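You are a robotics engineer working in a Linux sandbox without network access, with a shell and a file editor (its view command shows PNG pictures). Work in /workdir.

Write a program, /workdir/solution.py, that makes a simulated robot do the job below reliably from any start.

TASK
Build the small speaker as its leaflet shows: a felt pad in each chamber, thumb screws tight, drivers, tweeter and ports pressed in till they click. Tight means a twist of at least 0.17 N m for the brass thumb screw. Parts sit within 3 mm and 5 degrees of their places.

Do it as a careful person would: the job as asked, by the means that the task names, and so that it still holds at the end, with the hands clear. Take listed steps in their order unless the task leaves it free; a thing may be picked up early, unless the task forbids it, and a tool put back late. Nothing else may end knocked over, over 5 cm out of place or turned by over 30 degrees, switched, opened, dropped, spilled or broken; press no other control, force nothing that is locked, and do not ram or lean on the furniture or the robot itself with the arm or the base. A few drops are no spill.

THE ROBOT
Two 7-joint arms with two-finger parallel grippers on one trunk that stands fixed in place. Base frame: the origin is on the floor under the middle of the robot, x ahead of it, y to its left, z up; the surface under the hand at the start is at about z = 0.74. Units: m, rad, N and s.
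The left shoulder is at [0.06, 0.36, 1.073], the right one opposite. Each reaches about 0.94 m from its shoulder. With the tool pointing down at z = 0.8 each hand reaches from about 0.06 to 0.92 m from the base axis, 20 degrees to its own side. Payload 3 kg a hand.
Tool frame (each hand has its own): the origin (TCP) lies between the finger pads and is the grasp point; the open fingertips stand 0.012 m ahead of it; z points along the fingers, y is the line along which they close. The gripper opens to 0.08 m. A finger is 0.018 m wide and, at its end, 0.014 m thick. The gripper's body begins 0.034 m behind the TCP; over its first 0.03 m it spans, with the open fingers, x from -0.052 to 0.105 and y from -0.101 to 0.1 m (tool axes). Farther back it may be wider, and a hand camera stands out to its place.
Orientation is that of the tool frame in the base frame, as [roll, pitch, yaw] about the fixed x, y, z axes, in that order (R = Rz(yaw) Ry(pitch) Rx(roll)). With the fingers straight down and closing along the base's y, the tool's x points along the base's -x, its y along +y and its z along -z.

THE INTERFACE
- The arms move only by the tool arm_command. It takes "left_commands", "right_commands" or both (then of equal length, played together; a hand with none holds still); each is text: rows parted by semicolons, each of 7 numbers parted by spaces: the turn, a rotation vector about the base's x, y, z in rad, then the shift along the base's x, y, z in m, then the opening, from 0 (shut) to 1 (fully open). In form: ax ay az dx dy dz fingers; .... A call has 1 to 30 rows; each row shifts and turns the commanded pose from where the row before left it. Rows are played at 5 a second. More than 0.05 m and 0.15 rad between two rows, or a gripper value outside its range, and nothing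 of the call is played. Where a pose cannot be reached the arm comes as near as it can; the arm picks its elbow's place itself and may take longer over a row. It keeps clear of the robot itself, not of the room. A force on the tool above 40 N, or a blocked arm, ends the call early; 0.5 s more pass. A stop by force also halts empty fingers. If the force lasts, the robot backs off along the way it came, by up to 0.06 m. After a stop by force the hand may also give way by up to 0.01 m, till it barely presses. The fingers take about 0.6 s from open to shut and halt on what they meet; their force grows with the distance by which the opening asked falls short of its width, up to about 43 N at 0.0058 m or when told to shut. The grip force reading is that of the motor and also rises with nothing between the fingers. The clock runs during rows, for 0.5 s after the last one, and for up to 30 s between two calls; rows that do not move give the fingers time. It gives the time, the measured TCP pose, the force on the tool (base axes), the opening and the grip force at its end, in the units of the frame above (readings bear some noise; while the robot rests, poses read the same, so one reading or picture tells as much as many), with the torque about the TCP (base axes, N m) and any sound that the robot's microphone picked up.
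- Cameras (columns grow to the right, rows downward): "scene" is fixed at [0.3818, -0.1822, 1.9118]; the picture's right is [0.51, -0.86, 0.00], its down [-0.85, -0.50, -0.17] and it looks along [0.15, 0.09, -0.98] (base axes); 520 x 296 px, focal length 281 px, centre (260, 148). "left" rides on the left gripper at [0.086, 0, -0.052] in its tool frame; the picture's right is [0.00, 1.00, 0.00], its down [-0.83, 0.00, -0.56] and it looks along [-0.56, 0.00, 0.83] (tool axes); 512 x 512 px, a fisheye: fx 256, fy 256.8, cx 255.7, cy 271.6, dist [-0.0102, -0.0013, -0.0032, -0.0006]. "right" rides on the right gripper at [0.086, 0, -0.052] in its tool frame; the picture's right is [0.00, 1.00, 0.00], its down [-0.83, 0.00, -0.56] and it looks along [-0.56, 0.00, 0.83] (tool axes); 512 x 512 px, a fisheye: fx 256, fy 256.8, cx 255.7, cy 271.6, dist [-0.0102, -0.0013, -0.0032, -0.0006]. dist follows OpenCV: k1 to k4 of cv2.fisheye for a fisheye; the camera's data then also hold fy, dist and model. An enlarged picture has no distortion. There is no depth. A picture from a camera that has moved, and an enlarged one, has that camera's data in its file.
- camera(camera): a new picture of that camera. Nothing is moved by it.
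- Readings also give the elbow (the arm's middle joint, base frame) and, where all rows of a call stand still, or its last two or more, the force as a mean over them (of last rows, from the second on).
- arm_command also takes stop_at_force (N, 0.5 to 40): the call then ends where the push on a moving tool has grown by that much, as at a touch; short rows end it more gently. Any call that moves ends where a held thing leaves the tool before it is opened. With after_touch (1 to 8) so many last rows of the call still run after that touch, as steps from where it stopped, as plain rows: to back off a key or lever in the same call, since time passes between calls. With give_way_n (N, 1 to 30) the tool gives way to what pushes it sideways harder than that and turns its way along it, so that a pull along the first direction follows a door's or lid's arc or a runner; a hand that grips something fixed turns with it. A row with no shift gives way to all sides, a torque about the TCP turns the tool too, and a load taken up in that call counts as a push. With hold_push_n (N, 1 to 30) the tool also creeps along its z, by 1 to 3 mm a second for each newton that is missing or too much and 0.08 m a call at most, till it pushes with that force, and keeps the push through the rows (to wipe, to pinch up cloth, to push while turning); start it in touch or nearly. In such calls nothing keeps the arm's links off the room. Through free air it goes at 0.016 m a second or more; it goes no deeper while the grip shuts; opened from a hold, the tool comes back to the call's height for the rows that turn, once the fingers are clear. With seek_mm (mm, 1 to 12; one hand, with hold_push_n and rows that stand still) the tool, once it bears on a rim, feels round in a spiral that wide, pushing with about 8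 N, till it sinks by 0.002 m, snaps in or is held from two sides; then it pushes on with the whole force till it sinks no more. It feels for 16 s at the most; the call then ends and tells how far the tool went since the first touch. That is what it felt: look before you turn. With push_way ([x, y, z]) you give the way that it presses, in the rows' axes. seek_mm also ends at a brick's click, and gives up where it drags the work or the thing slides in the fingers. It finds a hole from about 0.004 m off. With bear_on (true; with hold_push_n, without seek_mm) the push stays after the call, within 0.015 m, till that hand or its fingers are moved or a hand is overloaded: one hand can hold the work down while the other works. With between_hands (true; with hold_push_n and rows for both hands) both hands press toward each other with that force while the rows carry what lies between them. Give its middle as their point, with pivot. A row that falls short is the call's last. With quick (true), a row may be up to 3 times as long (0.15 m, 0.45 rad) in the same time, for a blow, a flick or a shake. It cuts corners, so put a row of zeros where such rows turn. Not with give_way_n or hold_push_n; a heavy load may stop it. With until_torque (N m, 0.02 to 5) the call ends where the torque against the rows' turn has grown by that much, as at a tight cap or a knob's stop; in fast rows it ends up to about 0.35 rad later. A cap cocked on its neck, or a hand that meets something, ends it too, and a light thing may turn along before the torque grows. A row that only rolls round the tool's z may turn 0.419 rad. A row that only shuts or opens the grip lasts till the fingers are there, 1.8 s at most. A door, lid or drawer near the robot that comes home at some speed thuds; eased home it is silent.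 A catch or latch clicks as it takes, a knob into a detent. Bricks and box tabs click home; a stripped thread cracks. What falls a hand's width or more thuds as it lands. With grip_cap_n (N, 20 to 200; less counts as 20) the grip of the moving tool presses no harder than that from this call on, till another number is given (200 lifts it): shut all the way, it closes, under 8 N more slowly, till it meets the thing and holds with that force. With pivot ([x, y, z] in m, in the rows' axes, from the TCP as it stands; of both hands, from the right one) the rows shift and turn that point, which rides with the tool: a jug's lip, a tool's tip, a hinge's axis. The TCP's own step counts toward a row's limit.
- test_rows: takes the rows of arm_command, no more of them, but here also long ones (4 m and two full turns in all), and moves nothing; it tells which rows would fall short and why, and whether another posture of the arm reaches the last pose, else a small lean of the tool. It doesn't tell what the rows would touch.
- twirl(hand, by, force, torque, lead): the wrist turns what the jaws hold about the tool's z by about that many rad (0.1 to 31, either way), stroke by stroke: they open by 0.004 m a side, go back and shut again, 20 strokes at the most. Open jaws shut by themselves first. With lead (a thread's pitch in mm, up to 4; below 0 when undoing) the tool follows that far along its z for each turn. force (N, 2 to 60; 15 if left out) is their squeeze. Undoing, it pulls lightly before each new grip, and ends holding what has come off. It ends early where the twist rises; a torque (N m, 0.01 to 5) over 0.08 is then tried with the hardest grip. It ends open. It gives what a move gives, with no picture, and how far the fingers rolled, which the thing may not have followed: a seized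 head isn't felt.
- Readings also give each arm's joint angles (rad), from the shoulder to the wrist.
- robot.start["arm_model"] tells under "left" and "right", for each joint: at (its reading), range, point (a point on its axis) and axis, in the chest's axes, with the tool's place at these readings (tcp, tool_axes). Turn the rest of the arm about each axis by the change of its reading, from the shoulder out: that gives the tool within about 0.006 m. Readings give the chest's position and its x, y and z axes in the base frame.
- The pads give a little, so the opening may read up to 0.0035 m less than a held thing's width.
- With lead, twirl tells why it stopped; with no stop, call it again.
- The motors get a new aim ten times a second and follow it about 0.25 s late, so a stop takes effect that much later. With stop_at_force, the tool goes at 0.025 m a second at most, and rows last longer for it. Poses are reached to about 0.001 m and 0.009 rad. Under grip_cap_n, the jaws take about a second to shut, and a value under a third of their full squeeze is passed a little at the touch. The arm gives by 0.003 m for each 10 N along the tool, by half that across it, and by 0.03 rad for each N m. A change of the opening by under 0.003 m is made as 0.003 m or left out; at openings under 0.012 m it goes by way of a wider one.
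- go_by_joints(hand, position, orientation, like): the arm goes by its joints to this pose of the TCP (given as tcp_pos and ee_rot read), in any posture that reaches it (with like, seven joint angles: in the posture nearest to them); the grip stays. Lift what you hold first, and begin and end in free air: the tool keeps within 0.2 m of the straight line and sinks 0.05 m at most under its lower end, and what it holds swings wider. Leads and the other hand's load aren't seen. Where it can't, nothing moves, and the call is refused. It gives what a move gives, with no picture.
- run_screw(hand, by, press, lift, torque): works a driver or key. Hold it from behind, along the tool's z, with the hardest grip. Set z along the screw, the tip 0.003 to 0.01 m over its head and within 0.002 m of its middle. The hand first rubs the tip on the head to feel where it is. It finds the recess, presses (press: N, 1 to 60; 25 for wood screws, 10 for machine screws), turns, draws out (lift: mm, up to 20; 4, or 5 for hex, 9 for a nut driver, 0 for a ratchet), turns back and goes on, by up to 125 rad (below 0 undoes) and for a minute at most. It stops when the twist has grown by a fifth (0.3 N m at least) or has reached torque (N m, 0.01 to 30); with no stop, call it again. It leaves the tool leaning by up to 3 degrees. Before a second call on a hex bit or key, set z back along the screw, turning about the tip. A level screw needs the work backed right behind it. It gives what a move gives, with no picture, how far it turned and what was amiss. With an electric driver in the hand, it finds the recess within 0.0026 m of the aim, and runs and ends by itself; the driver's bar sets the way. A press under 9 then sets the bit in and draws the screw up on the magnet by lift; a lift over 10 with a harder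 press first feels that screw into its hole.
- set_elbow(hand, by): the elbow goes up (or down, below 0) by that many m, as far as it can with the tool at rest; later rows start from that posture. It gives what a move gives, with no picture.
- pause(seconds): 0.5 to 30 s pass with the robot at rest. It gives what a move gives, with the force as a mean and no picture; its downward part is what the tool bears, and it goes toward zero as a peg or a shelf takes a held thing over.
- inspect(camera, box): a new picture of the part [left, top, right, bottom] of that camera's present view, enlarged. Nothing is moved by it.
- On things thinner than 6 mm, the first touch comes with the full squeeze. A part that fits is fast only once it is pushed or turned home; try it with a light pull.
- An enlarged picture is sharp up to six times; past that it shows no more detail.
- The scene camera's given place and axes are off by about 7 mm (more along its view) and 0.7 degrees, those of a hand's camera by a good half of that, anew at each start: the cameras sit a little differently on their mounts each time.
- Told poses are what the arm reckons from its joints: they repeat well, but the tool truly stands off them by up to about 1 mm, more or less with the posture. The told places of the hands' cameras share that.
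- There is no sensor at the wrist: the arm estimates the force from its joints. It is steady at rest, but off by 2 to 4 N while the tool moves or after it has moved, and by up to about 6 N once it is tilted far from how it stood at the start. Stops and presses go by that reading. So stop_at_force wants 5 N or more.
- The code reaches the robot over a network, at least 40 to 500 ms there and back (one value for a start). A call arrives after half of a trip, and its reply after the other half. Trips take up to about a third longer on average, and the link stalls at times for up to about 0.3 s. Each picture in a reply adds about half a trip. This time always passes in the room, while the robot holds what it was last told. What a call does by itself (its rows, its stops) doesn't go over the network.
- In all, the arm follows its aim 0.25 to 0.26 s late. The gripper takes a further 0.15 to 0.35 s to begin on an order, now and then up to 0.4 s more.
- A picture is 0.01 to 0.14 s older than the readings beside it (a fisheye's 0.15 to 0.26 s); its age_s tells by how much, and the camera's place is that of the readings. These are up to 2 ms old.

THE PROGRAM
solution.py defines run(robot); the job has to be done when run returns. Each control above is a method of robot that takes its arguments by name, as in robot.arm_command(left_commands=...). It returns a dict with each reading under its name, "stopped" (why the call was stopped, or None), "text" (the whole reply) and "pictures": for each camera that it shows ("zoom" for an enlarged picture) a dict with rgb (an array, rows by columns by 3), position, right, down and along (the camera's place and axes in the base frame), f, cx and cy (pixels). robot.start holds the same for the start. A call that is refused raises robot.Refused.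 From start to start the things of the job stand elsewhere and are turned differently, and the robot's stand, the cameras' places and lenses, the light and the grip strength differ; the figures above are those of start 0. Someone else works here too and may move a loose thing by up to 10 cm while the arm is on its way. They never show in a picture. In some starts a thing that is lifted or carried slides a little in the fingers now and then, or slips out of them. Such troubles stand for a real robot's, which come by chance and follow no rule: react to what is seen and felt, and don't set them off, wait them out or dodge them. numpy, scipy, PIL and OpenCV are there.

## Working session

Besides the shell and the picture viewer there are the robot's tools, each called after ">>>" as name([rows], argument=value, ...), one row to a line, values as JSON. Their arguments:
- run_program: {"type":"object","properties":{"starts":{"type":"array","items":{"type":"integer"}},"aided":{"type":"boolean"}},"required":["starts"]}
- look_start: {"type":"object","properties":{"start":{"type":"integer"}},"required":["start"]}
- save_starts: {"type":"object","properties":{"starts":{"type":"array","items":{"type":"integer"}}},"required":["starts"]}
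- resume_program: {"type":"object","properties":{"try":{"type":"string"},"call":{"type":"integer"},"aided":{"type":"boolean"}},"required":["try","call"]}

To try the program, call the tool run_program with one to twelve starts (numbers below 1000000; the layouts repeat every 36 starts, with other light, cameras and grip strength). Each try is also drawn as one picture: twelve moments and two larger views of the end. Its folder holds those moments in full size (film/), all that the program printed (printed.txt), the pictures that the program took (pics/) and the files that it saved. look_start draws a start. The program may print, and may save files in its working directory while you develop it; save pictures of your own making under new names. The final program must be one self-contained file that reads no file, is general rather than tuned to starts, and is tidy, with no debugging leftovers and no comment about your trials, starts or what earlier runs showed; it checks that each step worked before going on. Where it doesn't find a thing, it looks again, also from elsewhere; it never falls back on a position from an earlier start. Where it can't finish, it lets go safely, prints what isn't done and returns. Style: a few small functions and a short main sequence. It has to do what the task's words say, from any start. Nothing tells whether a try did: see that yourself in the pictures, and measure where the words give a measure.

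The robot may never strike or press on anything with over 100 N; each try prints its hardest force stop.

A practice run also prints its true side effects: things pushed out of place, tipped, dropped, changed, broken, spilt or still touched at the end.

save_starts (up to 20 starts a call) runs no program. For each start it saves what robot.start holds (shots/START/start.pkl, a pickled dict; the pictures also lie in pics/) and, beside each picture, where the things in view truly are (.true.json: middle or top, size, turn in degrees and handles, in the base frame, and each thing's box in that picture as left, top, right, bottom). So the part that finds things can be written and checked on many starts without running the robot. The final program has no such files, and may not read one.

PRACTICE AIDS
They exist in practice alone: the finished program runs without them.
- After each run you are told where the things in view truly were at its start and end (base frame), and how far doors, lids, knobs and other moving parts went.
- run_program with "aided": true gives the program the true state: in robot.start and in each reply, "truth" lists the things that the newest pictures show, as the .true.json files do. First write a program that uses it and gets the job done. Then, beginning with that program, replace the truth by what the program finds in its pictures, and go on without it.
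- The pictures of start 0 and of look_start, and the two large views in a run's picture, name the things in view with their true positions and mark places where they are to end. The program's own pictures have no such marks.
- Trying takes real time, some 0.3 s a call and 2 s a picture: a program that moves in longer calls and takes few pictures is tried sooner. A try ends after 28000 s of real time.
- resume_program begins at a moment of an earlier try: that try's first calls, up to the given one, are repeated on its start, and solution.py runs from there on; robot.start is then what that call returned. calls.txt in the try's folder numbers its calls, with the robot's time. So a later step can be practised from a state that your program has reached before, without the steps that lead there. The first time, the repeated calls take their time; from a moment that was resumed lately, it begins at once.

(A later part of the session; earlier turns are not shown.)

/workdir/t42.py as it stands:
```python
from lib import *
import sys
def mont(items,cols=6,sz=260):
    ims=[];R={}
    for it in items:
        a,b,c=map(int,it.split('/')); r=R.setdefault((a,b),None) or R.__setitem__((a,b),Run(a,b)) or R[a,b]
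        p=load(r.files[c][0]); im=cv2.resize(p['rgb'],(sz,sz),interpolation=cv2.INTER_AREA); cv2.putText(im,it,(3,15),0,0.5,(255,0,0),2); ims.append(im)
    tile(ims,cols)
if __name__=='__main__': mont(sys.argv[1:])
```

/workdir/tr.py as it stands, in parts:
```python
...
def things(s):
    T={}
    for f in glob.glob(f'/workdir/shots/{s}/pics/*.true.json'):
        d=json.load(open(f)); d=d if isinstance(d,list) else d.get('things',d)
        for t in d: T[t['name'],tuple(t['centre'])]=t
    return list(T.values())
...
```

```bash
cd /workdir && cat src/i_carry.py src/j_steps.py
```

```text
# ---------------------------------------------------------------- fetching a part

def picks(bench, arm, T, grips, slack):
    """Yields (cost, grip) for the grips that the arm can take on the part at T, if need be a little higher."""
    grips = grips + [g._replace(jaws=g.width + 0.009, cost=g.cost + 1) for g in grips if g.width]
    poses, shapes, costs = [T @ g.G for g in grips], [whole_hand(g.jaws) for g in grips], [g.cost for g in grips]
    for cost, i, pose in options(bench, arm, poses, shapes, costs, slack):
        yield cost, grips[i]._replace(G=inv(T) @ pose)


def rough_grips(kind, T):
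    """Grips on a small part from all sides, good only for moving it. Skew ones and those that barely reach it cost more."""
    leans = [0 * X] + [rot(UP * way)[0] * np.radians(lean) for way in compass(12) for lean in (12, 20, 27, 34, 42, 52)]
    grips = []
    for lean, yaw, (z, width), short in product(leans, compass(24), kind.holds, (0, 0.5, 1)):
        R = T[:3, :3].T @ rot(lean) @ tool(0, yaw)[:3, :3]
        G = backed(frame(UP * z - R[:, 2] * [1, 1, 0] * short * (0.4 * width - 0.003), R), 0.003)
        x, y, z = at(inv(G), kind.points).T
        jaws = round(2 * np.abs(y[(np.abs(x) < 0.018) & (z < 0.015)]).max(initial=0) + 0.009, 3)
        if z.min() > -0.031 and 0.01 < jaws <= 0.08:
            grips.append(Grip(G, 0, jaws, False, 4 * abs(R[2, 1]) + 1.5 * short))
    return grips


def depth(kind, seat):
    """How far below the rim the seated part ends."""
    return kind.length - seat[2, 3]


def placings(bench, arm, kind, held, jaws, seats):
    """Yields (cost, seat, turned seat) for the ways in which the arm can put a part that it holds so."""
    ways = [(seat, seat @ level(0, 0, 0, turn)) for seat in seats for turn in kind.turns]
    poses = [bench.cabinet @ turned_seat @ inv(held) for _, turned_seat in ways]
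    costs = [3 * dist(at(T, X * 0.086)[:2], bench.cabinet[:2, 3]) for T in poses]
    slack = max(0.006, depth(kind, seats[0]) - 0.012)
    for cost, i, _ in options(bench, arm, poses, [whole_hand(round(jaws, 3))] * len(poses), costs, slack):
        yield cost, *ways[i]


def apart(first, second):
    """Whether two hands can have these grips at once."""
    a, b = ([at(grip.G, piece) for width in (grip.width, grip.jaws) for piece in hand(width)[:6]]
            + [at(grip.G, np.vstack(hand(0)[6:]))] for grip in (first, second))
    gap = lambda p, q: cKDTree(np.vstack(p)).query(np.vstack(q), distance_upper_bound=0.02)[0].min()
    return gap(a[-1:], b) > 0.009 and gap(a, b[-1:]) > 0.009 and gap(a, b) > 0.003


def meeting(bench, giver, first, second):
    """A pose of the part, over a free place, at which the other hand can take it over; or None."""
    taker, relief = bench.other(giver), bench.relief(0.02)
    across = unit(first.G[:3, 2] - second.G[:3, 2])
    down = unit(np.cross(np.cross(across, first.G[:3, 2] + second.G[:3, 2] - 0.05 * first.G[:3, 0]), across))
    side = Y * np.sign(taker.home[1, 3])
    R = np.c_[side, -UP, np.cross(side, -UP)] @ np.array([across, down, np.cross(across, down)])
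    shape = np.vstack([at(grip.G, whole_hand(grip.jaws)) for grip in (first, second)])
    poses = []
    for spot, yaw, pitch in product(bench.free_spots()[:90:9], (0, 0.5, -0.5), (0, -0.4)):
        P = frame(spot, rot(UP * yaw) @ rot(Y * pitch) @ R)
        poses.append((abs(yaw) + abs(pitch) + abs(spot[1]), shifted(P, UP * (lift(np.maximum(relief, TABLE + 0.04), at(P, shape)) + 0.025))))
    for _, P in sorted(poses, key=lambda pose: 0.05 * pose[0] + pose[1][2, 3]):
        if P[2, 3] < 1.1 and all(reaches(arm, backed(P @ grip.G, back), relief)
                                 for arm, grip in ((giver, first), (taker, second)) for back in (0, 0.06)):
            return P
    return None


def plan(bench, kind, T, seats):
    """Which arm takes the part with which grip, and the second grip and the meeting if it is handed over."""
    def best(grips, n, slack=0.005):
        found = [(cost, arm, grip) for arm in bench.arms for cost, grip in islice(picks(bench, arm, T, grips, slack), n)]
        return sorted(found, key=lambda pick: pick[0])

    def seating(arm, grip):
        return next(placings(bench, arm, kind, inv(grip.G), grip.width + 0.01, seats), [np.inf])[0]

    finals = [grip for grip in kind.grips if grip.final]
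    cost, arm, grip = min([(cost + seating(arm, grip), arm, grip) for cost, arm, grip in best(finals, 5)]
                          + [(np.inf, None, None)], key=lambda way: way[0])
    if cost < np.inf:
        return arm, grip, None
    others = best([grip for grip in kind.grips if not grip.final], 6)
    for _, arm, grip in others if kind is not FELT else []:
        seconds = (g for g in sorted(finals, key=lambda g: g.G[2, 2]) if angle(g.G[:3, 2], grip.G[:3, 2]) > 1.2 and apart(grip, g))
        for second in islice(seconds, 3):
            if seating(bench.other(arm), second) < np.inf and (P := meeting(bench, arm, grip, second)) is not None:
                return arm, grip, (second, P)
    for _, arm, grip in best(kind.grips, 1) or best(rough_grips(kind, T), 1, 0.01):
        return arm, grip._replace(final=False), None
    bench.leads[kind].append(T)
    raise Mishap(f'no hand gets to the {kind.name}')


def pick(bench, arm, kind, T, grip):
    """Takes the part at T, after a last look that it is still there."""
    arm.jaws, arm.let_go_at = grip.jaws, T
    bench.in_vain.append((kind.name, at(T, kind.middle)))
    travel(bench, arm, backed(T @ grip.G, 0.05))
    view = arm.zoom(kind, T)
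    bottom = at(T, kind.points)[:, 2].min()
    seen, merit = kind.fit(bench.masked([view], bottom, 0.8 * kind.length), T, FLAT)
    if merit < kind.good - 0.2 or dist(at(seen, kind.middle), at(T, kind.middle)) > 0.012:
        raise Mishap(f'the {kind.name} is no longer there')
    goal = seen @ grip.G
    arm.move(backed(goal, 0.025))
    arm.feel(goal)
    if dist(arm.p, goal[:3, 3]) > 0.004:
        raise Mishap(f'the hand met something on its way to the {kind.name}')
    arm.grasp(kind, seen, grip)
    bench.in_vain.pop()
    arm.move(shifted(arm.aim, 0.03 * (seen[:3, 2] if seen[2, 2] > 0.75 else UP)))


def hand_over(bench, giver, second, P):
    """Passes the load to the other hand, which it returns."""
    taker, kind = bench.other(giver), giver.load
    travel(bench, giver, P @ inv(giver.held))
    giver.check_load()
    P = giver.T @ giver.held
    taker.jaws, goal = second.jaws, P @ second.G
    travel(bench, taker, backed(goal, 0.06), alone=False)
    taker.move(backed(goal, 0.02))
    taker.feel(goal)
    giver.play(STILL[:1], giver.aim)
    taker.grasp(kind, P, second)
    giver.release(0.01)
    giver.let_go_at = None
    giver.move(shifted(backed(giver.aim, 0.05), 0.03 * goal[:3, 2]))
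    giver.move(backed(giver.aim, 0.04))
    park(bench, giver)
    return taker


def lay_down(bench, arm):
    """Puts the load down on a free place, tilted as nearly as can be the way it is best picked up."""
    shape, kind, poses, costs = arm.shape(), arm.load, [], []
    for (k, spot), yaw, lean in product(enumerate(bench.free_spots()[:60:6]), compass(8), np.radians(range(-20, 51, 10))):
        T = tool(spot, yaw, lean)
        poses.append(shifted(T, UP * (TABLE - at(T @ arm.held, kind.points)[:, 2].min())))
        costs.append(0.15 * k + 5 * abs(angle((T @ arm.held)[:3, 2], UP) - kind.tilts[0]))
    costs += np.random.default_rng(int(1e5 * arm.p[2])).random(len(poses))
    _, _, T = cheapest([(arm, options(bench, arm, poses, [shape] * len(poses), costs, 0.03, 0.015))], 'a free place')
    travel(bench, arm, shifted(T, UP * 0.02))
    arm.feel(shifted(T, -UP * 0.003), force=6)
    arm.release(0.01)


def fetch(bench, kind, seats):
    """Returns an arm that holds a part of this kind ready for one of the seats. An awkward one is first laid down elsewhere."""
    for _ in range(4):
        T = locate(bench, kind)
        arm, grip, passing = plan(bench, kind, T, seats)
        pick(bench, arm, kind, T, grip)
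        if passing:
            return hand_over(bench, arm, *passing)
        if grip.final:
            return arm
        lay_down(bench, arm)
        bench.leads[kind].insert(0, arm.let_go_at)
        arm.let_go_at = None
    raise Mishap(f'no good grip on the {kind.name} was found')


# ---------------------------------------------------------------- fitting a part

def insert(bench, arm, seats):
    """Sets the load into the handiest of the seats and lets go."""
    kind = arm.load
    _, _, seat = next(placings(bench, arm, kind, arm.held, arm.loose, seats), (0, 0, None))
    if seat is None:
        raise Mishap(f'no hand gets to a seat for the {kind.name}')
    entry = depth(kind, seat) + 0.004
    seated = lambda up: shifted(bench.cabinet @ seat @ inv(arm.held), UP * up)
    for _ in range(4):
        aside = (UP * 0.07 - unit(seated(0)[:3, 0] * [1, 1, 0]) * 0.08) * (kind is BAFFLE)  # so as to see past it
        travel(bench, arm, shifted(seated(entry + 0.015), aside))
        if not sight(bench, arm):
            continue
        if kind is BAFFLE:
            arm.move(seated(entry + 0.015))
        if not arm.check_load():
            raise Mishap(f'the {kind.name} has shifted in the fingers')
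        rise = max(lift(bench.relief(0.003), at(seated(0), whole_hand(round(arm.loose, 3)))), 0)
        arm.move(seated(max(entry, rise)))
        end = rise + (0.004 if kind is FELT else -0.003)  # the jaws must open above the braces to let felt go
        arm.feel(seated(end))
        proud = lambda: arm.p[2] - seated(rise)[2, 3] > max(0.005, 0.2 * entry)
        if proud() and kind is not FELT:
            arm.play(STILL, hold_push_n=8, seek_mm=4, push_way=[0, 0, -1])
            if proud():
                arm.feel(shifted(arm.aim, UP * (seated(end)[2, 3] - arm.p[2])))
        if not proud():
            return arm.release()
    raise Mishap(f'the {kind.name} does not go into its seat')


def hover(bench, kind, seat, jaws, point):
    """Brings a hand over the point of the seated part and checks that the part is there.

    Returns the arm and its pose with the fingertips at that point."""
    for _ in range(3):
        poses = [tool(at(bench.cabinet @ seat, point) + UP * 0.012, yaw) for yaw in compass(24)]
        costs = lambda arm: [3 * dist(at(T, X * 0.086)[:2], bench.cabinet[:2, 3]) + dist(T, arm.T) for T in poses]
        arm, i, _ = cheapest([(arm, options(bench, arm, poses, [whole_hand(jaws)] * 24, costs(arm), 0.004))
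                              for arm in bench.arms], f'the seat of the {kind.name}')
        arm.jaws = 0.07
        travel(bench, arm, shifted(poses[i], UP * 0.05))
        if kind is BAFFLE or sight(bench, arm):
            break
    T = bench.cabinet @ seat
    free = FLAT * [0.01 if kind is BRACE else 1, 1, 1, 1, 1, 1]
    seen, merit = kind.fit([arm.zoom(kind, T).without(*bench.parts())], T, free, about=T, ground=RIM)
    if merit < 0.3 or dist(seen[:3, 3], T[:3, 3]) > (0.012 if kind is BAFFLE else 0.004):
        raise Mishap(f'the {kind.name} is not in its seat')
    arm.jaws = jaws
    goal = frame(at(seen, point) + UP * 0.012, poses[i][:3, :3])
    arm.move(shifted(goal, UP * 0.02), shifted(goal, UP * 0.02))
    return arm, goal


def press(bench, kind, seat):
    """Presses on the part's rim with the fingertips till it is home; those that click have to."""
    jaws = {DRIVER: 0.05, TWEETER: 0.028}.get(kind, 0.0)
    arm, goal = hover(bench, kind, seat, jaws, X * 0.033 * (kind is BAFFLE))
    arm.feel(shifted(goal, -UP * 0.008), force=6)
    if not -0.003 < arm.p[2] - goal[2, 3] < 0.008:
        raise Mishap(f'the {kind.name} is not in its seat')
    for force in (12, 22, 30) if isinstance(kind, Round) else (10,):
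        arm.play(STILL * 5, hold_push_n=force)
        if 'snap' in arm.text:
            return
    if abs(arm.p[2] - goal[2, 3]) > 0.003:
        raise Mishap(f'the {kind.name} does not go home')


def tighten(bench, kind, seat):
    """Turns the screw in till the twist on it is well over the 0.17 N m that count as tight."""
    arm, goal = hover(bench, kind, seat, 0.034, -UP * 0.01)
    arm.feel(goal)
    for _ in range(5):
        arm.call('twirl', hand=arm.side, by=31, force=60, torque=0.22, lead=0.8)
        if 'torque asked for' in arm.text:
            return
    raise Mishap(f'the {kind.name} does not tighten')


def check_chamber(bench, kind, seat):
    """Looks that a felt pad lies on the chamber's floor."""
    floor = shifted(bench.cabinet @ seat, -UP * kind.length)
    _, view = look_from(bench, np.r_[floor[:2, 3], 0.98])
    found = find(kind, bench.masked([view], FLOOR), floor, 0.035)
    if not any(merit > 0.35 and T[2, 2] > 0.9 and abs(at(inv(floor), at(T, kind.middle))[0]) < 0.035 for merit, T in found):
        raise Mishap(f'the {kind.name} is not in its chamber')


# ---------------------------------------------------------------- the job

LEAFLET_STEPS = [  # the part, its seats in the cabinet's frame, and what finishes and checks it there
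    (BRACE, [level(x, 0, -0.015, PI / 2) for x in (0.0385, -0.0385)], press),
    (FELT, [level(x, 0, -0.071) for x in (0.085, 0, -0.085)], check_chamber),
    (BAFFLE, [frame()], press),
    (SCREW, [level(x, y, 0.019) for x, y in SCREW_SEATS], tighten),
    (DRIVER, [level(x, 0, 0.01) for x in (0.074, -0.074)], press),
    (TWEETER, [level(0, 0, 0.01)], press),
    (PORT, [level(x, 0, 0.008) for x in (0.1275, -0.1275)], press)]


def free_hands(bench):
    """Lays down what is held and takes the hands up."""
    for arm in sorted(bench.arms, key=lambda arm: arm.load is not None):
        try:
            if arm.load:
                lay_down(bench, arm)
        except Mishap:
            if arm.load:
                arm.feel(shifted(arm.aim, UP * (TABLE - arm.p[2])), force=6)
                arm.release()
        if arm.p[2] < 1:
            arm.follow([backed(arm.aim, 0.05)])


def install(bench, kind, seats, finish):
    """Fills the seats with parts of this kind; what goes wrong is tried again."""
    seats = list(seats)
    for _ in range(len(seats) + 12):
        for arm in bench.arms:
            arm.let_go_at = None
        try:
            insert(bench, fetch(bench, kind, seats), seats)
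        except Mishap as why:
            print(f'Trying again, as {why}.')
            free_hands(bench)
        for T in [arm.let_go_at for arm in bench.arms if arm.let_go_at is not None][:1]:
            i = int(np.argmin([dist(at(bench.cabinet, seat[:3, 3])[:2], T[:2, 3]) for seat in seats]))
            if dist(at(bench.cabinet, seats[i][:3, 3])[:2], T[:2, 3]) < 0.05 and finished(bench, kind, seats[i], finish):
                bench.fitted.append((kind, seats.pop(i)))
            else:
                bench.leads[kind].insert(0, T)
        if not seats:
            return
    raise Missing(f'a {kind.name} could not be fitted')


def finished(bench, kind, seat, finish):
    try:
        finish(bench, kind, seat)
        bench.closed |= kind is BAFFLE
        return True
    except Mishap as why:
        print(f'Trying again, as {why}.')
        free_hands(bench)
        return False


def retry(step, *arguments):
    for _ in range(3):
        try:
            return step(*arguments)
        except Mishap as why:
            failure = why
    raise Missing(failure)


def run(robot):
    bench = Bench([Arm(robot, 'left'), Arm(robot, 'right')])
    try:
        retry(learn_bench, bench)
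        for kind, seats, finish in LEAFLET_STEPS:
            install(bench, kind, seats, finish)
        print('The speaker is built.')
    except (Missing, Mishap) as why:
        left = [f'{len(seats) - sum(k is kind for k, _ in bench.fitted)} x {kind.name}' for kind, seats, _ in LEAFLET_STEPS]
        print(f'Not finished, as {why}. Still to fit: {", ".join(item for item in left if item[0] != "0")}.')
        free_hands(bench)
    for arm in bench.arms:
        with suppress(Mishap):
            park(bench, arm)
```

```bash
cd /workdir && cat src/z_dev.py lib.py build.sh lg.sh lq.sh ed.py; ls
```

```text
# ======== dev only
import pickle, functools, traceback
np.set_printoptions(precision=4, suppress=True, linewidth=220)
LOG = open('log.txt', 'w')
def log(*a):
    print(*a, file=LOG, flush=True)
SPY = None
TN = {'felt pad': 'felt', 'thumb screw': 'brass thumb screw', 'driver': 'cone driver', 'tweeter': 'dome tweeter', 'port': 'port tube', 'brace': 'window brace', 'baffle': 'small baffle', 'cabinet': 'speaker cabinet'}
class Spy:
    def __init__(s, robot, n=0):
        s._r = robot; s.start = robot.start; s.Refused = robot.Refused; s.n = n; s.truth = robot.start.get('truth', []); s.all = {}; s.truths = {}
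    def __getattr__(s, name):
        if name.startswith('_'): raise AttributeError(name)
        def f(**kw):
            s.n += 1
            opts = {k: v for k, v in kw.items() if not k.endswith('_commands') and k not in ('like', 'orientation', 'position', 'hand')}
            try: r = getattr(s._r, name)(**kw)
            except s.Refused as e:
                log(f'  #{s.n} {name} {opts} REFUSED {e}'); raise
            if name in ('camera', 'inspect'):
                s.truth = r.get('truth', []); s.truths[s.n] = s.truth; pickle.dump(s.truths, open('truths.pkl', 'wb'))
                for t in s.truth: s.all[t['name'], tuple(t['centre'])] = t
                log(f'  #{s.n} {name} {kw["camera"]}'); return r
            extra = [l for l in r['text'].split('\n') if not l.startswith(('left_', 'right_', 'chest', 'time_s', 'left joints', 'right joints', 'stops so far'))]
            hs = [h for h in ('left', 'right') if kw.get('hand') == h or h + '_commands' in kw]
            extra = [l.split('; the commanded')[0].replace('the force on the tool changed by as much as was asked', 'TOUCH') for l in extra]
            rows = sum(v.count(';') + 1 for k, v in kw.items() if k.endswith('_commands'))
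            st = ' '.join(f"{h[0].upper()} p{r[h+'_tcp_pos']} F{r[h+'_ft_force']} w{r[h+'_opening']} q7 {r[h+'_joint angles'][6]}" for h in hs if h + '_tcp_pos' in r)
            log(f"  #{s.n} {name[:5]}{rows or ''} t{r.get('time_s')} {st} {opts or ''} {extra or ''}".replace(', ', ',') + ' || ' + ' '.join(str(r.get(h + '_joint angles')) + ' || rot' + str(r.get(h + '_ee_rot')) + ' g' + str(r.get(h + '_gripper_force')) + ' M' + str(r.get(h + '_wrist_torque')) for h in hs))
            return r
        return f
def show(T):
    return f"{T[:3,3].round(4)} yaw {np.degrees(heading(T[:3,0])):.1f} tilt {np.degrees(angle(T[:3,2],UP)):.0f}"
def vs(kind, T):
    c = at(T, kind.middle); tt = [t for t in SPY.truth if TN.get(kind.name, '?') in t['name'] and 'rack' not in t['name']]
    if not tt: return ''
    t = min(tt, key=lambda t: dist(t['centre'], c))
    return f"[err {np.round((c - t['centre']) * 1000, 1)} true tilt {t['tilt']} yaw {t['yaw']}]"
def wrap_fn(owner, name, after=None, before=None):
    fn = owner[name] if isinstance(owner, dict) else getattr(owner, name)
    @functools.wraps(fn)
    def g(*a, **k):
        t0 = time.process_time()
        if before: log(f'> {name}', before(*a, **k))
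        try: r = fn(*a, **k)
        except (Mishap, Missing) as e:
            if not getattr(e, 'told', 0): log(f'!! {name}: {e}'); e.told = 1
            raise
        if after: log(f'< {name} {time.process_time() - t0:.0f}s', after(r, *a, **k))
        return r
    owner.__setitem__(name, g) if isinstance(owner, dict) else setattr(owner, name, g)
KINDS = {k.name: k for k in (BRACE, FELT, BAFFLE, SCREW, DRIVER, TWEETER, PORT)}
def save_state(b, tag):
    d = dict(b.__dict__); d.pop('arms'); d['views'] = []
    d['leads'] = {k.name: v for k, v in b.leads.items()}; d['fitted'] = [(k.name, s) for k, s in b.fitted]
    pickle.dump(dict(bench=d, cams=[(a.camera.mount, a.camera.wood) for a in b.arms], start=FIRST, n=SPY.n, truth=list(SPY.all.values())), open(f'state_{tag}.pkl', 'wb'))
def load_state(b, st):
    d = dict(st['bench']); d['leads'] = {KINDS[k]: v for k, v in d['leads'].items()}; d['fitted'] = [(KINDS[k], s) for k, s in d['fitted']]
    b.__dict__.update(d)
    for a, (m, w) in zip(b.arms, st['cams']): a.camera.mount, a.camera.wood = m, w
G = globals()
lean = lambda T: f"lean {np.degrees(angle(T[:3,2],-UP)):.0f} cam {np.degrees(heading(T[:3,0])):.0f}"
wrap_fn(G, 'calibrate', after=lambda r, b, a, *_: f"{a.side} {a.camera.mount} {show(b.cabinet)} {vs(CABINET, b.cabinet)}")
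wrap_fn(G, 'best_found', before=lambda k, f, n=1: f"{k.name} {[(round(float(m), 2), show(T)) for m, T in f[:n + 1]]}")
wrap_fn(G, 'learn_bench', after=lambda r, b: f"low {b.low} blocks {[show(T) for T, _ in b.blocks]}")
wrap_fn(Bench, 'search', after=lambda r, b, k, *a: f"{k.name} " + ' | '.join(f"{m:.2f} {T[:3,3].round(3)} t{np.degrees(angle(T[:3,2],UP)):.0f}" for m, T in r[:6]))
wrap_fn(G, 'locate', after=lambda T, b, k: f"{show(T)} {vs(k, T)}")
wrap_fn(G, 'plan', after=lambda r, b, k, T, s: f"{r[0].side} final {r[1].final} w {r[1].width} {lean(T @ r[1].G)}" + (f" meet {r[2][1][:3,3].round(3)} giver {lean(r[2][1] @ r[1].G)} taker {lean(r[2][1] @ r[2][0].G)}" if r[2] else ''))
wrap_fn(G, 'fetch', before=lambda b, k, s: (save_state(b, SPY.n), f"===== {k.name} ({len(s)} to go) after call {SPY.n}")[1])
wrap_fn(G, 'sight', after=lambda r, b, a: f"{r} {show(b.cabinet)} {vs(BAFFLE if b.closed else CABINET, b.cabinet)}")
wrap_fn(Arm, 'check_load', after=lambda r, a, *_: f"{r} held {a.held[:3,3].round(4)} z {a.held[:3,2].round(3)} {vs(a.load, a.T @ a.held)}")
wrap_fn(G, 'slide', after=lambda r, v, o, T, a: f"merit {r[1]:.2f} moved {np.round((inv(a) @ r[0] - inv(a) @ T)[:3,3] * 1000, 1)} turned {np.degrees(angle(r[0][:3,2], T[:3,2])):.0f}")
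wrap_fn(G, 'change_posture', before=lambda b, a, g: f'{a.side} {a.q}')
wrap_fn(Arm, 'grasp', after=lambda r, a, k, T, g: f"held {a.held[:3,3].round(4)} z {a.held[:3,2].round(3)}")
for n in ('insert', 'hand_over', 'lay_down', 'free_hands', 'survey'): wrap_fn(G, n, before=lambda *a: '')
wrap_fn(G, 'finished', before=lambda b, k, s, f: s[:3, 3], after=lambda r, *a: r)
BEST = [0]
wrap_fn(Arm, 'check_load', before=lambda a, *_: BEST.__setitem__(0, -1) or '')
for cls in (Round, Plate):
    def logged(fit):
        def g(self, views, T, free, *a, **k):
            r = fit(self, views, T, free, *a, **k)
            who = traceback.extract_stack(limit=2)[0].name
            if who in ('pick', 'sight', 'hover') or who == 'check_load' and (r[1] > BEST[0] or BEST[0] < 0): BEST[0] = r[1]; log(f"  fit {who} {self.name} merit {r[1]:.2f} moved {np.round((r[0][:3,3] - T[:3,3]) * 1000, 1)} turned {np.degrees(rotvec(r[0][:3,:3] @ T[:3,:3].T)).round(1)} {vs(self, r[0])}")
            return r
        return g
    cls.fit = logged(cls.fit)
class Abort(Exception): pass
LIMIT = [7]
def count(fn):
    def g(*a):
        LIMIT[0] -= 1
        if LIMIT[0] < 0: save_state(a[0], SPY.n); raise Abort()
        return fn(*a)
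    return g
free_hands = count(free_hands)
def progress(fn):
    def g(*a):
        r = fn(*a)
        if r: LIMIT[0] = 6
        return r
    return g
finished = progress(finished)
real_run = run
def run(robot):
    global SPY, FIRST
    SPY = Spy(robot); FIRST = robot.start
    try: dev_run(SPY)
    except Abort: print('ABORT')
    except Exception:
        log(traceback.format_exc()); print(traceback.format_exc()[-120:])
dev_run = real_run
import glob,json,pickle,sys,os,warnings
from PIL import Image
for f in sorted(glob.glob('/workdir/src/[a-w]_*.py')): exec(compile(open(f).read(),f,'exec'))
np.set_printoptions(precision=4, suppress=True, linewidth=220)
def load(f):
    f=f.replace('.png','')
    p=json.load(open(f+'.json')); p['rgb']=np.array(Image.open(f+'.png').convert('RGB')); return p
def show(T):
    return f"{T[:3,3].round(4)} yaw {np.degrees(heading(T[:3,0])):.2f} z {T[:3,2].round(3)}"
def tile(ims,cols,out='m.png'):
    w=max(i.shape[1] for i in ims);h=max(i.shape[0] for i in ims)
    W=np.zeros((h*((len(ims)+cols-1)//cols),w*cols,3),np.uint8)
    for k,i in enumerate(ims):
        if i.ndim==2: i=np.dstack([i]*3)
        W[h*(k//cols):h*(k//cols)+i.shape[0],w*(k%cols):w*(k%cols)+i.shape[1]]=np.clip(i,0,255)
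    Image.fromarray(W).save(out)
def crop(v,rgb,point,half,n=100):
    "upright crop + function that maps 3d points into it"
    T=along(point,point-v.eye); im=cv2.remap(rgb,*[a.astype(np.float32).copy() for a in np.moveaxis(v.project(grid(T,half,half/n)),-1,0)],cv2.INTER_CUBIC)
    f=dist(point,v.eye)*n/half
    def to(P):
        c=(P-v.eye)@T[:3,:3]; return c[:,:2]/c[:,2:]*f+n
    return im,to

import re
class Run:
    "views and bench of a logged run, by call number"
    def __init__(s,run,start):
        s.d=f'/workdir/runs/{run:03d}_start{start}/' ; s.log=open(s.d+'log.txt').read().split('\n')
        fs=[f for f in sorted(glob.glob(s.d+'pics/*.png'),key=lambda f:int(os.path.basename(f).split('_')[0])) if not os.path.basename(f).startswith('000_')]
        s.calls=[];op={'left':.08,'right':.08};P={}
        for l in s.log:
            m=re.match(r'  #(\d+) (camera|inspect) (\w+)',l)
            if m: s.calls.append((int(m[1]),m[2],m[3],op[m[3]]))
            for h,w in re.findall(r' ([LR]) p\[[^]]*\] F\[[^]]*\] w([\d.]+)',l): op['left' if h=='L' else 'right']=float(w)
        s.files={c[0]:(f,)+c[1:] for c,f in zip(s.calls,fs)}
        s.states=sorted(int(f.split('_')[-1][:-4]) for f in glob.glob(s.d+'state_[0-9]*.pkl'))
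        s.at(0)
    def at(s,n):
        k=max([k for k in s.states if k<=n],default=s.states[0] if s.states else 'learn')
        s.st=st=pickle.load(open(s.d+f'state_{k}.pkl','rb'))
        class R: start=st['start']
        s.bench=b=Bench([Arm(R,'left'),Arm(R,'right')])
        K={k.name:k for k in (BRACE,FELT,BAFFLE,SCREW,DRIVER,TWEETER,PORT)}
        d=dict(st['bench']); d['leads']={K[k]:v for k,v in d['leads'].items()}; d['fitted']=[(K[k],x) for k,x in d['fitted']]
        b.__dict__.update(d)
        for a,(m,w) in zip(b.arms,st['cams']): a.camera.mount,a.camera.wood=m,w
        return b
    def view(s,n):
        f,ctl,side,w=s.files[n]; arm=s.bench.arms[side=='right']; p=load(f); v=View(p,arm.camera)
        if ctl=='camera': v.clear[415:]=0; T=v.told@inv(arm.perch)
        else:
            pos=[l for l in s.log if (m:=re.match(r'  #(\d+) .* [LR] p\[',l)) and int(m[1])<n and f' {side[0].upper()} p[' in l][-1]
            q=np.array(eval(pos.split(' || ')[1])); T=arm.chain.forward(q)[0]; T[:3,3]=v.told[:3,3]-T[:3,:3]@arm.perch[:3,3]
            m=re.search(r'rot(\[[^]]*\])',pos)
            if m: T=frame(eval(re.search(r'p(\[[^]]*\])',pos)[1]),Rotation.from_euler('xyz',eval(m[1])).as_matrix())
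        v=v.without(*(at(T,piece) for piece in hand(round(w,3))[:6])); v.rgb=p['rgb']; v.tool=T; v.arm=arm
        return v
    def truth(s,n):
        return pickle.load(open(s.d+'truths.pkl','rb'))[n]
def draw(v,pts,k=2,col=(0,255,0),im=None):
    im=cv2.resize(v.rgb,None,fx=k,fy=k,interpolation=cv2.INTER_CUBIC) if im is None else im
    for u in v.project(pts): cv2.circle(im,tuple((k*u+(k-1)/2).round().astype(int).tolist()),1,col,-1)
    return im
#!/bin/sh
# build.sh [dev [extra]]
cd /workdir
if [ "$1" = dev ]; then cat src/[a-w]_*.py src/z_dev.py ${2:+src/zz_$2.py} > solution.py; else cat src/[a-w]_*.py > solution.py; fi
python3 -c "import ast;ast.parse(open('solution.py').read())" && wc -l solution.py
#!/bin/sh
# lg.sh run start [from [to]] : compact log
sed 's/ || .*//' /workdir/runs/$1_start$2/log.txt | grep -v "^ *[~^]\|^  File\|camera \(left\|right\)$\|inspect \(left\|right\)$" | sed "s/'//g; s/stop_at_force/saf/g; s/arm_c/a/" | awk -v a="${3:-0}" -v b="${4:-99999}" '{ if (match($0,/^  #[0-9]+/)) n=substr($0,4,RLENGTH-3)+0; if (n>=a && n<=b) print }' | cut -c1-${W:-260}
#!/bin/sh
# quiet log: without plain moves
/workdir/lg.sh "$@" | grep -v "^  #[0-9]* a[0-9]* [^{[]*\[[^]]*\] F\[[^]]*\] w[0-9.]* q7 [-0-9.]* *$" | grep -v "^> check_load\|^< sight\|^> free_h\|^> insert\|^    \|^< grasp" | sed 's/ turned \[[^]]*\]//; s/true tilt/tt/'
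def rep(p,a,b,n=1):
    p='/workdir/src/'+p; s=open(p).read()
    assert s.count(a)>=1,(p,a[:60])
    assert n!=1 or s.count(a)==1,('many',p,a[:60])
    open(p,'w').write(s.replace(a,b))
M.pkl
build.sh
cand0.pkl
cand1.pkl
cande0.pkl
cande1.pkl
dm.py
e1.py
e2.py
e3.py
e4.py
ed.py
held.pkl
held.py
lg.sh
lib.py
lq.sh
m.png
m1.png
m2.png
m3.png
mont.py
o1.txt
o2.txt
old
pics
runs
shots
solution.py
src
src_021
src_022
start0
summ.py
summ2.py
t1.py
t10.py
t11.py
t12.py
t2.py
t20.py
t21.py
t22.py
t23.py
t24.py
t25.py
t26.py
t27.py
t28.py
t29.py
t3.py
t30.py
t31.py
t32.py
t33.py
t34.py
t35.py
t36.py
t37.py
t38.py
t39.py
t4.py
t40.py
t41.py
t42.py
t43.py
t44.py
t45.py
t46.py
t47.py
t48.py
t49.py
t5.py
t50.py
t51.py
t52.py
t53.py
t54.py
t55.py
t56.py
t57.py
t58.py
t59.py
t6.py
t60.py
t61.py
t62.py
t63.py
t64.py
t65.py
t66.py
t67.py
t68.py
t69.py
t7.py
t70.py
t71.py
t72.py
t73.py
t74.py
t75.py
t8.py
t9.py
tp.py
tq.py
tr.py
```

```bash
cd /workdir && for f in t70 t71 t72 t73 t74 t75 t65 t68; do echo "## $f"; cat $f.py; done; ls runs | tail -30
```

```text
## t70
from lib import *
# re-run the close searches of a run: t70.py kind run/start/call...
K={k.name:k for k in (BRACE,FELT,BAFFLE,SCREW,DRIVER,TWEETER,PORT)}
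TN={'felt pad':'felt','thumb screw':'brass thumb screw','driver':'cone driver','tweeter':'dome tweeter','port':'port tube','brace':'window brace','baffle':'small baffle'}
k=[v for n,v in K.items() if n.endswith(sys.argv[1])][0]; ims=[]
for it in sys.argv[2:]:
    a,b,n=map(int,it.split('/')); r=Run(a,b); B=r.at(n); ns=[c for c in r.files if c<=n and r.files[c][1]=='camera'][-3:]; V=[r.view(c) for c in ns]
    spot=np.r_[np.mean([v.eye[:2] for v in V[1:]],0)-[0.01,0],0.76]
    if not hasattr(B,'foreign'): B.foreign=np.zeros_like(B.clutter)
    t0=time.time(); F=B.search(k,V,spot,0.13); tt=[t for t in r.truth(ns[-1]) if TN[k.name] in t['name']]
    for m,T in F[:3]:
        c=at(T,k.middle); t=min(tt,key=lambda t:dist(t['centre'],c)) if tt else dict(centre=0,tilt=-1,yaw=0)
        print(it,'%.2f'%m,show(T),'tilt %.0f'%np.degrees(angle(T[:3,2],UP)),'err',((c-t['centre'])*1000).round(1),t['tilt'],'%.0fs'%(time.time()-t0))
    T=F[0][1]
    for v in V:
        im,to=crop(v,v.rgb,at(T,k.middle),0.04,n=125)
        for u in to(k.outline(T,v.eye)[:,:3] if isinstance(k,Round) else turned(k.edges,T)[:,:3]): cv2.circle(im,tuple(u.round().astype(int).tolist()),1,(0,255,0),-1)
        ims.append(im)
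tile(ims,6)
## t71
from lib import *
# dataset of candidates of all close searches
K={k.name:k for k in (FELT,SCREW,DRIVER,TWEETER,PORT)}
TN={'felt pad':'felt','thumb screw':'brass thumb screw','driver':'cone driver','tweeter':'dome tweeter','port':'port tube'}
out=[]; part=int(sys.argv[1])
for d in sorted(glob.glob('runs/021_start*')+glob.glob('runs/022_start*'))[part::2]:
    a,s=int(d[5:8]),int(d.split('start')[1]); r=Run(a,s); pics=[]; seen=set()
    for l in r.log:
        if m:=re.match(r'  #(\d+) camera',l): pics.append(int(m[1]))
        if l.startswith(('> survey','> fetch')): pics=[]
        if m:=re.match(r'< search \d+s ([a-z ]+) (.*)',l):
            ns,pics=pics,[]; name=m[1].strip(); c=re.findall(r'\[(.*?)\]',m[2])
            if len(ns)!=3 or name not in K or not c: continue
            spot=np.array(c[0].split(),float); key=(name,*np.round(spot[:2]/0.02))
            if key in seen or name=='felt pad' and len(seen)%3: continue
            seen.add(key); k=K[name]; B=r.at(ns[0]); V=[r.view(n) for n in ns]; B.in_vain=[]
            tt=[t for n in ns for t in r.truth(n) if TN[name] in t['name']]
            for m_,T in B.search(k,V,spot+UP*0.1,0.13)[:5]:
                c=at(T,k.middle); t=min(tt,key=lambda t:dist(t['centre'],c)) if tt else dict(centre=[0,0,0],tilt=-1,yaw=0)
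                out.append(dict(run=a,start=s,ns=ns,kind=name,merit=m_,T=T,truth=np.array(t['centre']),tilt=t['tilt'],yaw=t['yaw']))
    pickle.dump(out,open(f'cand{part}.pkl','wb'))
## t72
from lib import *
K={k.name:k for k in (FELT,SCREW,DRIVER,TWEETER,PORT)}
part=int(sys.argv[1]); C=pickle.load(open(f'cand{part}.pkl','rb')); cur=None
def slopes(v,s):
    t=cv2.GaussianBlur(v.tint[...,::2].copy(),(0,0),s); return np.dstack([cv2.Sobel(t,-1,1,0),cv2.Sobel(t,-1,0,1)])*v.clear[...,None]
def follow(v,sl,e,g0):
    uv,n=v.project(e[None,:,:3]),v.normals(e); s=lookup(sl,uv)[0]
    across,whole=((s[:,:2]*n[:,:1]+s[:,2:]*n[:,1:])**2).sum(-1),(s**2).sum(-1)
    return ((2*across-whole)/(whole+g0)).sum(),lookup(v.clear,uv).sum()
for c in C:
    if cur!=(c['run'],c['start'],c['ns']):
        if not cur or cur[:2]!=(c['run'],c['start']): r=Run(c['run'],c['start'])
        cur=(c['run'],c['start'],c['ns']); B=r.at(c['ns'][0]); V0=[r.view(n) for n in c['ns']]
    k=K[c['kind']]; T=c['T']
    if c['merit']<0.3: continue
    V=B.masked(V0,at(T,k.points)[:,2].min(),0.4*k.length); S=[slopes(v,0.7) for v in V]; E=[k.outline(T,v.eye) for v in V]; about=frame(at(T,k.middle))
    for g0 in (0.03,0.15):
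        def f(x):
            M=nudged(np.eye(4),x,about); a=np.array([follow(v,s,turned(e,M),g0) for v,s,e in zip(V,S,E)]).sum(0)
            return a[0]/(a[1]+0.3*len(E[0]))
        x=climb(f,np.array([.0015,.0015,0,0,0,0.0015/k.size])); c[g0]=(f(x),nudged(T,x,about))
pickle.dump(C,open(f'cande{part}.pkl','wb'))
## t73
from lib import *
K={k.name:k for k in (FELT,SCREW,DRIVER,TWEETER,PORT)}
C=[c for p in (0,1) for c in pickle.load(open(f'cande{p}.pkl','rb')) if 0.03 in c]
ims=[[],[]]
for i,(n,k) in enumerate(K.items()):
    L=[c for c in C if c['kind']==n]
    e=np.array([at(c['T'],k.middle)-c['truth'] for c in L])*1000; d=np.linalg.norm(e,axis=1); dt=np.array([abs(np.degrees(angle(c['T'][:3,2],UP))-c['tilt']) for c in L])
    if k is FELT: dt=np.minimum(dt,180-dt)
    ok=(d<5)&(dt<12); near=(d<20)&~ok
    for j,g in enumerate((0.03,0.15)):
        m=np.array([(c['merit'],c[g][0]) for c in L]); im=np.full((300,300,3),255,np.uint8)
        P=lambda a,b:(int((a-.25)*360),int(280-b*330))
        for t in np.arange(0,1.1,.1): cv2.line(im,P(t,-1),P(t,1),(220,)*3); cv2.line(im,P(0,t),P(1.2,t),(220,)*3); cv2.putText(im,'%.1f'%t,P(t,-.04),0,.3,(0,0,0)); cv2.putText(im,'%.1f'%t,P(.25,t),0,.3,(0,0,0))
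        for p,a,b in zip(m,ok,near): cv2.circle(im,P(*p),2,(0,160,0) if a else (0,0,255) if b else (255,0,0),-1)
        cv2.putText(im,n,(40,15),0,.5,(0,0,0)); ims[j].append(im)
        e2=np.array([at(c[g][1],k.middle)-c['truth'] for c in L])*1000
        print(n,g,'colour rms',np.sqrt((e[ok,:2]**2).mean(0)).round(2),'mean',e[ok].mean(0).round(2),'edge rms',np.sqrt((e2[ok,:2]**2).mean(0)).round(2),e2[ok].mean(0).round(2))
tile(ims[0]+ims[1],5)
## t74
from lib import *
K={k.name:k for k in (FELT,SCREW,DRIVER,TWEETER,PORT)}
TN={'felt pad':'felt','thumb screw':'brass thumb screw','driver':'cone driver','tweeter':'dome tweeter','port':'port tube'}
C=[c for p in (0,1) for c in pickle.load(open(f'cande{p}.pkl','rb')) if 0.03 in c]; cur=None; R={}; done=set()
for c in C:
    key=(c['run'],c['start'],c['ns'][0])
    if key in done: continue
    done.add(key)
    if cur!=key[:2]: r=Run(*key[:2]); cur=key[:2]
    n=min([n for n in r.files if n>c['ns'][-1]],default=0)
    if not n or r.files[n][1]!='inspect': continue
    k=K[c['kind']]; T=c[0.15][1]
    if dist(at(T,k.middle),c['truth'])>0.005: continue
    B=r.at(n); v=r.view(n)
    if dist(v.tool[:3,3],T[:3,3])>0.1: continue
    tt=[t for t in r.truth(n) if TN[k.name] in t['name']]; moved=min([dist(t['centre'],c['truth']) for t in tt],default=1)
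    V=B.masked([v],at(T,k.points)[:,2].min(),0.8*k.length)
    m0=k.fit(V,T,0*FLAT)[1]; T2,m2=trace(V,k.outline,T); m1=k.fit(V,T2,0*FLAT)[1]
    off=[k.fit(V,shifted(T,0.008*rot(UP*a)[0]),0*FLAT)[1] for a in compass(4)]
    R.setdefault(k.name,[]).append((m0,m1,m2,max(off),moved,r.files[n][2]==r.files[c['ns'][0]][2],1000*dist((at(T,k.middle)-c['truth'])[:2],0),1000*dist((at(T2,k.middle)-c['truth'])[:2],0)))
for k,r in R.items():
    r=np.array(r); st=r[r[:,4]<0.002]
    print(k,len(st),'at T',np.percentile(st[:,0],[0,5,50]).round(2),'traced',np.percentile(st[:,1],[0,5,50]).round(2),'edge',np.percentile(st[:,2],[0,5,50]).round(2),'8mm off',np.percentile(st[:,3],[50,95]).round(2),'err',st[:,6:].mean(0).round(2),st[:,6:].max(0).round(1),'moved',r[r[:,4]>=0.002][:,[0,4]].round(2).tolist())
## t75
from lib import *
K={k.name:k for k in (FELT,SCREW,DRIVER,TWEETER,PORT)}
TN={'felt pad':'felt','thumb screw':'brass thumb screw','driver':'cone driver','tweeter':'dome tweeter','port':'port tube'}
C=[c for p in (0,1) for c in pickle.load(open(f'cande{p}.pkl','rb')) if 0.03 in c]; cur=None; ims=[]; R={}; done=set()
for c in C:
    key=(c['run'],c['start'],c['ns'][0])
    if key in done: continue
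    done.add(key)
    if cur!=key[:2]: r=Run(*key[:2]); cur=key[:2]
    n=min([n for n in r.files if n>c['ns'][-1]],default=0)
    if not n or r.files[n][1]!='inspect': continue
    k=K[c['kind']]; T=c[0.15][1]
    if dist(at(T,k.middle),c['truth'])>0.005: continue
    B=r.at(n); v=r.view(n)
    if dist(v.tool[:3,3],T[:3,3])>0.1: continue
    tt=[t for t in r.truth(n) if TN[k.name] in t['name']]; moved=min([dist(t['centre'],c['truth']) for t in tt],default=1)
    V=B.masked([v],at(T,k.points)[:,2].min(),0.8*k.length)
    m0=k.fit(V,T,0*FLAT)[1]; T2,m2=trace(V,k.outline,T); m1=k.fit(V,T2,0*FLAT)[1]
    m3=k.fit(V,T,FLAT)[1]
    if m3<0.62 and moved<0.002:
        print(key,n,k.name,show(T),round(m3,2)); im=(v.rgb*(0.45+0.55*V[0].clear[...,None])).astype(np.uint8); v.rgb=im; ims.append(cv2.resize(draw(v,k.outline(T,v.eye)[:,:3],k=1),(380,380)))
    continue
    off=[k.fit(V,shifted(T,0.008*rot(UP*a)[0]),0*FLAT)[1] for a in compass(4)]
    R.setdefault(k.name,[]).append((m0,m1,m2,max(off),moved,r.files[n][2]==r.files[c['ns'][0]][2],1000*dist((at(T,k.middle)-c['truth'])[:2],0),1000*dist((at(T2,k.middle)-c['truth'])[:2],0)))
for k,r in R.items():
    r=np.array(r); st=r[r[:,4]<0.002]
    print(k,len(st),'at T',np.percentile(st[:,0],[0,5,50]).round(2),'traced',np.percentile(st[:,1],[0,5,50]).round(2),'edge',np.percentile(st[:,2],[0,5,50]).round(2),'8mm off',np.percentile(st[:,3],[50,95]).round(2),'err',st[:,6:].mean(0).round(2),st[:,6:].max(0).round(1),'moved',r[r[:,4]>=0.002][:,[0,4]].round(2).tolist())
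tile(ims,4)
## t65
from lib import *
K={k.name:k for k in (BRACE,FELT,BAFFLE,SCREW,DRIVER,TWEETER,PORT)}
def cases(run,start):
    r=Run(run,start); out=[]; n=0; held=None; kind=None; seat=None
    for l in r.log:
        if m:=re.match(r'  #(\d+) camera',l): n=int(m[1])
        if m:=re.match(r'> fetch ===== (.*?) \(',l): kind=K[m[1]]
        if m:=re.match(r'< (grasp|check_load) .*held \[(.*?)\] z \[(.*?)\]',l):
            p,z=(np.array(m[i].split(),float) for i in (2,3)); z=unit(z); x=unit(np.cross(Y,z)); held=frame(p,np.c_[x,np.cross(z,x),z])
        if l.startswith('> finished'): held=None
        if m:=re.match(r'  fit sight baffle merit (\S+)',l):
            if not out or out[-1][0]!=n: out.append((n,float(m[1]),kind,held))
    return r,out
R={};N=[]
for s in (0,2,11,12,16,17):
    r,C=cases(22,s); rows=[]
    for n,m,kind,held in C:
        b=r.at(n); v=r.view(n); w=v.without(*b.parts()); t=[t for t in r.truth(n) if 'baffle' in t['name']]
        if not t: continue
        t=t[0]; old=level(*t['centre'][:2],RIM,heading(b.cabinet[:3,0]))@level(0.002,-0.001,0)
        P=None if held is None else v.tool@held
        box=w if P is None else w.without(*tiles(P,kind.points.min(0),kind.points.max(0))); hull=w if P is None else w.without(at(P,kind.points))
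        row=[v.arm.side=='left']; N.append((s,n,kind.name,held is not None,v.arm.side=='left'))
        for view,zs in ((box,.05),(hull,.05),(hull,.02),(hull,.005)):
            T,mm=BAFFLE.fit([view],old,FLAT*[1,1,zs/.05,1,1,1]); near=at(inv(T),v.tool[:3,3])*[1,1,0]
            Tt=level(*t['centre'][:2],RIM,heading(T[:3,0]))
            row+=[mm,*(1000*(at(T,near)-at(Tt,near)))]
        rows.append(row)
    rows=np.array(rows)
    for side in (0,1):
        q=rows[rows[:,0]==side][:,1:].reshape(-1,4,4)
        if len(q)<3: continue
        off=np.median(q[:,:,1:],0); e=q[:,:,1:]-off; R.setdefault('e',[]).append(e); R.setdefault('m',[]).append(q[:,:,0])
        for nn,ee,mm in zip([x for x in N if x[0]==s and x[4]==side],e,q[:,:,0]):
            if np.linalg.norm(ee[2,:2])>1.6 or mm[2]<.64: print(nn,ee[2].round(1),mm.round(2))
        0 and print(s,'RL'[side],len(q),'off',off[2].round(1),flush=True)
e=np.vstack(R['e']); m=np.vstack(R['m']); d=np.linalg.norm(e[:,:,:2],axis=2)
print('lateral rms',np.sqrt((d**2).mean(0)).round(2),'max',d.max(0).round(1),'z max',np.abs(e[:,:,2]).max(0).round(1),'merit min',np.sort(m,0)[:5].round(2).T)
## t68
from held import *
name,ctx=sys.argv[1],sys.argv[2]
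C=[c for c in pickle.load(open('held.pkl','rb')) if c['kind'].endswith(name) and c['ctx'] in ctx and c['run']>=21]
k=K[C[0]['kind']]
def err(c,T): return np.r_[(at(inv(c['tool'])@T,k.middle)-c['truth'])*1000, np.degrees(angle(T[:3,2],UP))-c['tilt']]
R=[]
for c in C:
    v=view_of(c); T=c['tool']@c['held']; T1,m=slide(v,k.outline,T,c['tool']); R.append(np.r_[err(c,T),err(c,T1),m,1000*(inv(c["tool"])@T1)[1,3]])
R=np.array(R); bad=(np.linalg.norm(R[:,4:7],axis=1)>2.5)|(np.abs(R[:,7])>5)
print(sys.argv[1:],'n',len(R),'bad',bad.sum(),'mean',R[~bad,4:8].mean(0).round(1),'sd',R[~bad,4:8].std(0).round(1),'good merits',np.percentile(R[~bad,8],[0,10,50]).round(2))
for c,r in list(zip(np.array(C)[bad],R[bad]))[:14]: print('  ',c['run'],c['start'],c['call'],c['ctx'],r[:4].round().astype(int),r[4:8].round().astype(int),r[8].round(2))
018_start3
018_start5
019_start10
019_start12
019_start3
019_start5
020_start12
020_start3
020_start5
020_start8
021_start0
021_start1
021_start13
021_start2
021_start4
021_start6
021_start7
021_start9
022_start0
022_start1
022_start10
022_start11
022_start12
022_start14
022_start15
022_start16
022_start17
022_start2
022_start4
022_start9
```

```bash
cd /workdir && cat tr.py t61.py; python3 -c "
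from tr import *
for t in things(1): print(t['name'],t['centre'],t.get('size'),t.get('tilt'))
"; python3 t61.py 22 1 0 30 4 380
```

```text
import glob,json,numpy as np
def things(s):
    T={}
    for f in glob.glob(f'/workdir/shots/{s}/pics/*.true.json'):
        d=json.load(open(f)); d=d if isinstance(d,list) else d.get('things',d)
        for t in d: T[t['name'],tuple(t['centre'])]=t
    return list(T.values())
if __name__=='__main__':
  for s in range(18):
    T=things(s); out=[]
    for t in T:
        if any(k in t['name'] for k in('thumb screw','port tube','cone driver','tweeter','felt','small baffle')):
            c=np.array(t['centre']); r=min(np.hypot(c[0]-.06,c[1]-y) for y in(.36,-.36))
            if r>0.77: out.append(f"{t['name'].split()[-1] if 'felt' not in t['name'] else 'felt'} r{r:.3f} {c[:2]}")
    print(s,[(t['name'][:9],t['centre'][:2]) for t in T if t['name'] in('small baffle','speaker leaflet')],'; '.join(out))
  print(sorted({t['name'] for s in range(18) for t in things(s)}))
from t42 import *
# t61.py run start from to : all pictures in a range
a,b,c,d=map(int,sys.argv[1:5]); r=Run(a,b); ks=[k for k in r.files if c<=k<=d]; print(ks)
mont([f'{a}/{b}/{k}' for k in ks],cols=int(sys.argv[5]) if len(sys.argv)>5 else 4,sz=int(sys.argv[6]) if len(sys.argv)>6 else 380)
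small speaker cabinet [0.553, 0.112, 0.79] [0.32, 0.14, 0.1] 0
window brace [0.606, 0.349, 0.787] [0.103, 0.009, 0.076] 0
window brace [0.657, 0.343, 0.787] [0.103, 0.009, 0.076] 0
felt pad [0.759, 0.305, 0.75] [0.054, 0.054, 0.02] 0
felt pad [0.853, 0.384, 0.75] [0.054, 0.054, 0.02] 0
felt pad [0.866, 0.266, 0.75] [0.054, 0.054, 0.02] 0
small baffle [0.848, 0.047, 0.768] [0.304, 0.124, 0.012] 0
brass thumb screw [0.748, -0.105, 0.751] [0.022, 0.022, 0.032] 90
brass thumb screw [0.439, -0.343, 0.751] [0.022, 0.022, 0.032] 90
brass thumb screw [0.658, -0.139, 0.751] [0.022, 0.022, 0.032] 90
brass thumb screw [0.657, -0.051, 0.751] [0.022, 0.022, 0.032] 90
cone driver [0.468, -0.085, 0.762] [0.06, 0.06, 0.045] 0
cone driver [0.578, -0.165, 0.762] [0.06, 0.06, 0.045] 0
dome tweeter [0.776, -0.441, 0.753] [0.046, 0.046, 0.027] 0
port tube [0.877, -0.416, 0.755] [0.034, 0.034, 0.051] 83
port tube [0.544, -0.303, 0.755] [0.034, 0.034, 0.051] 83
[3, 5, 7, 9, 12, 14, 16, 18, 20, 22, 25, 29]
```

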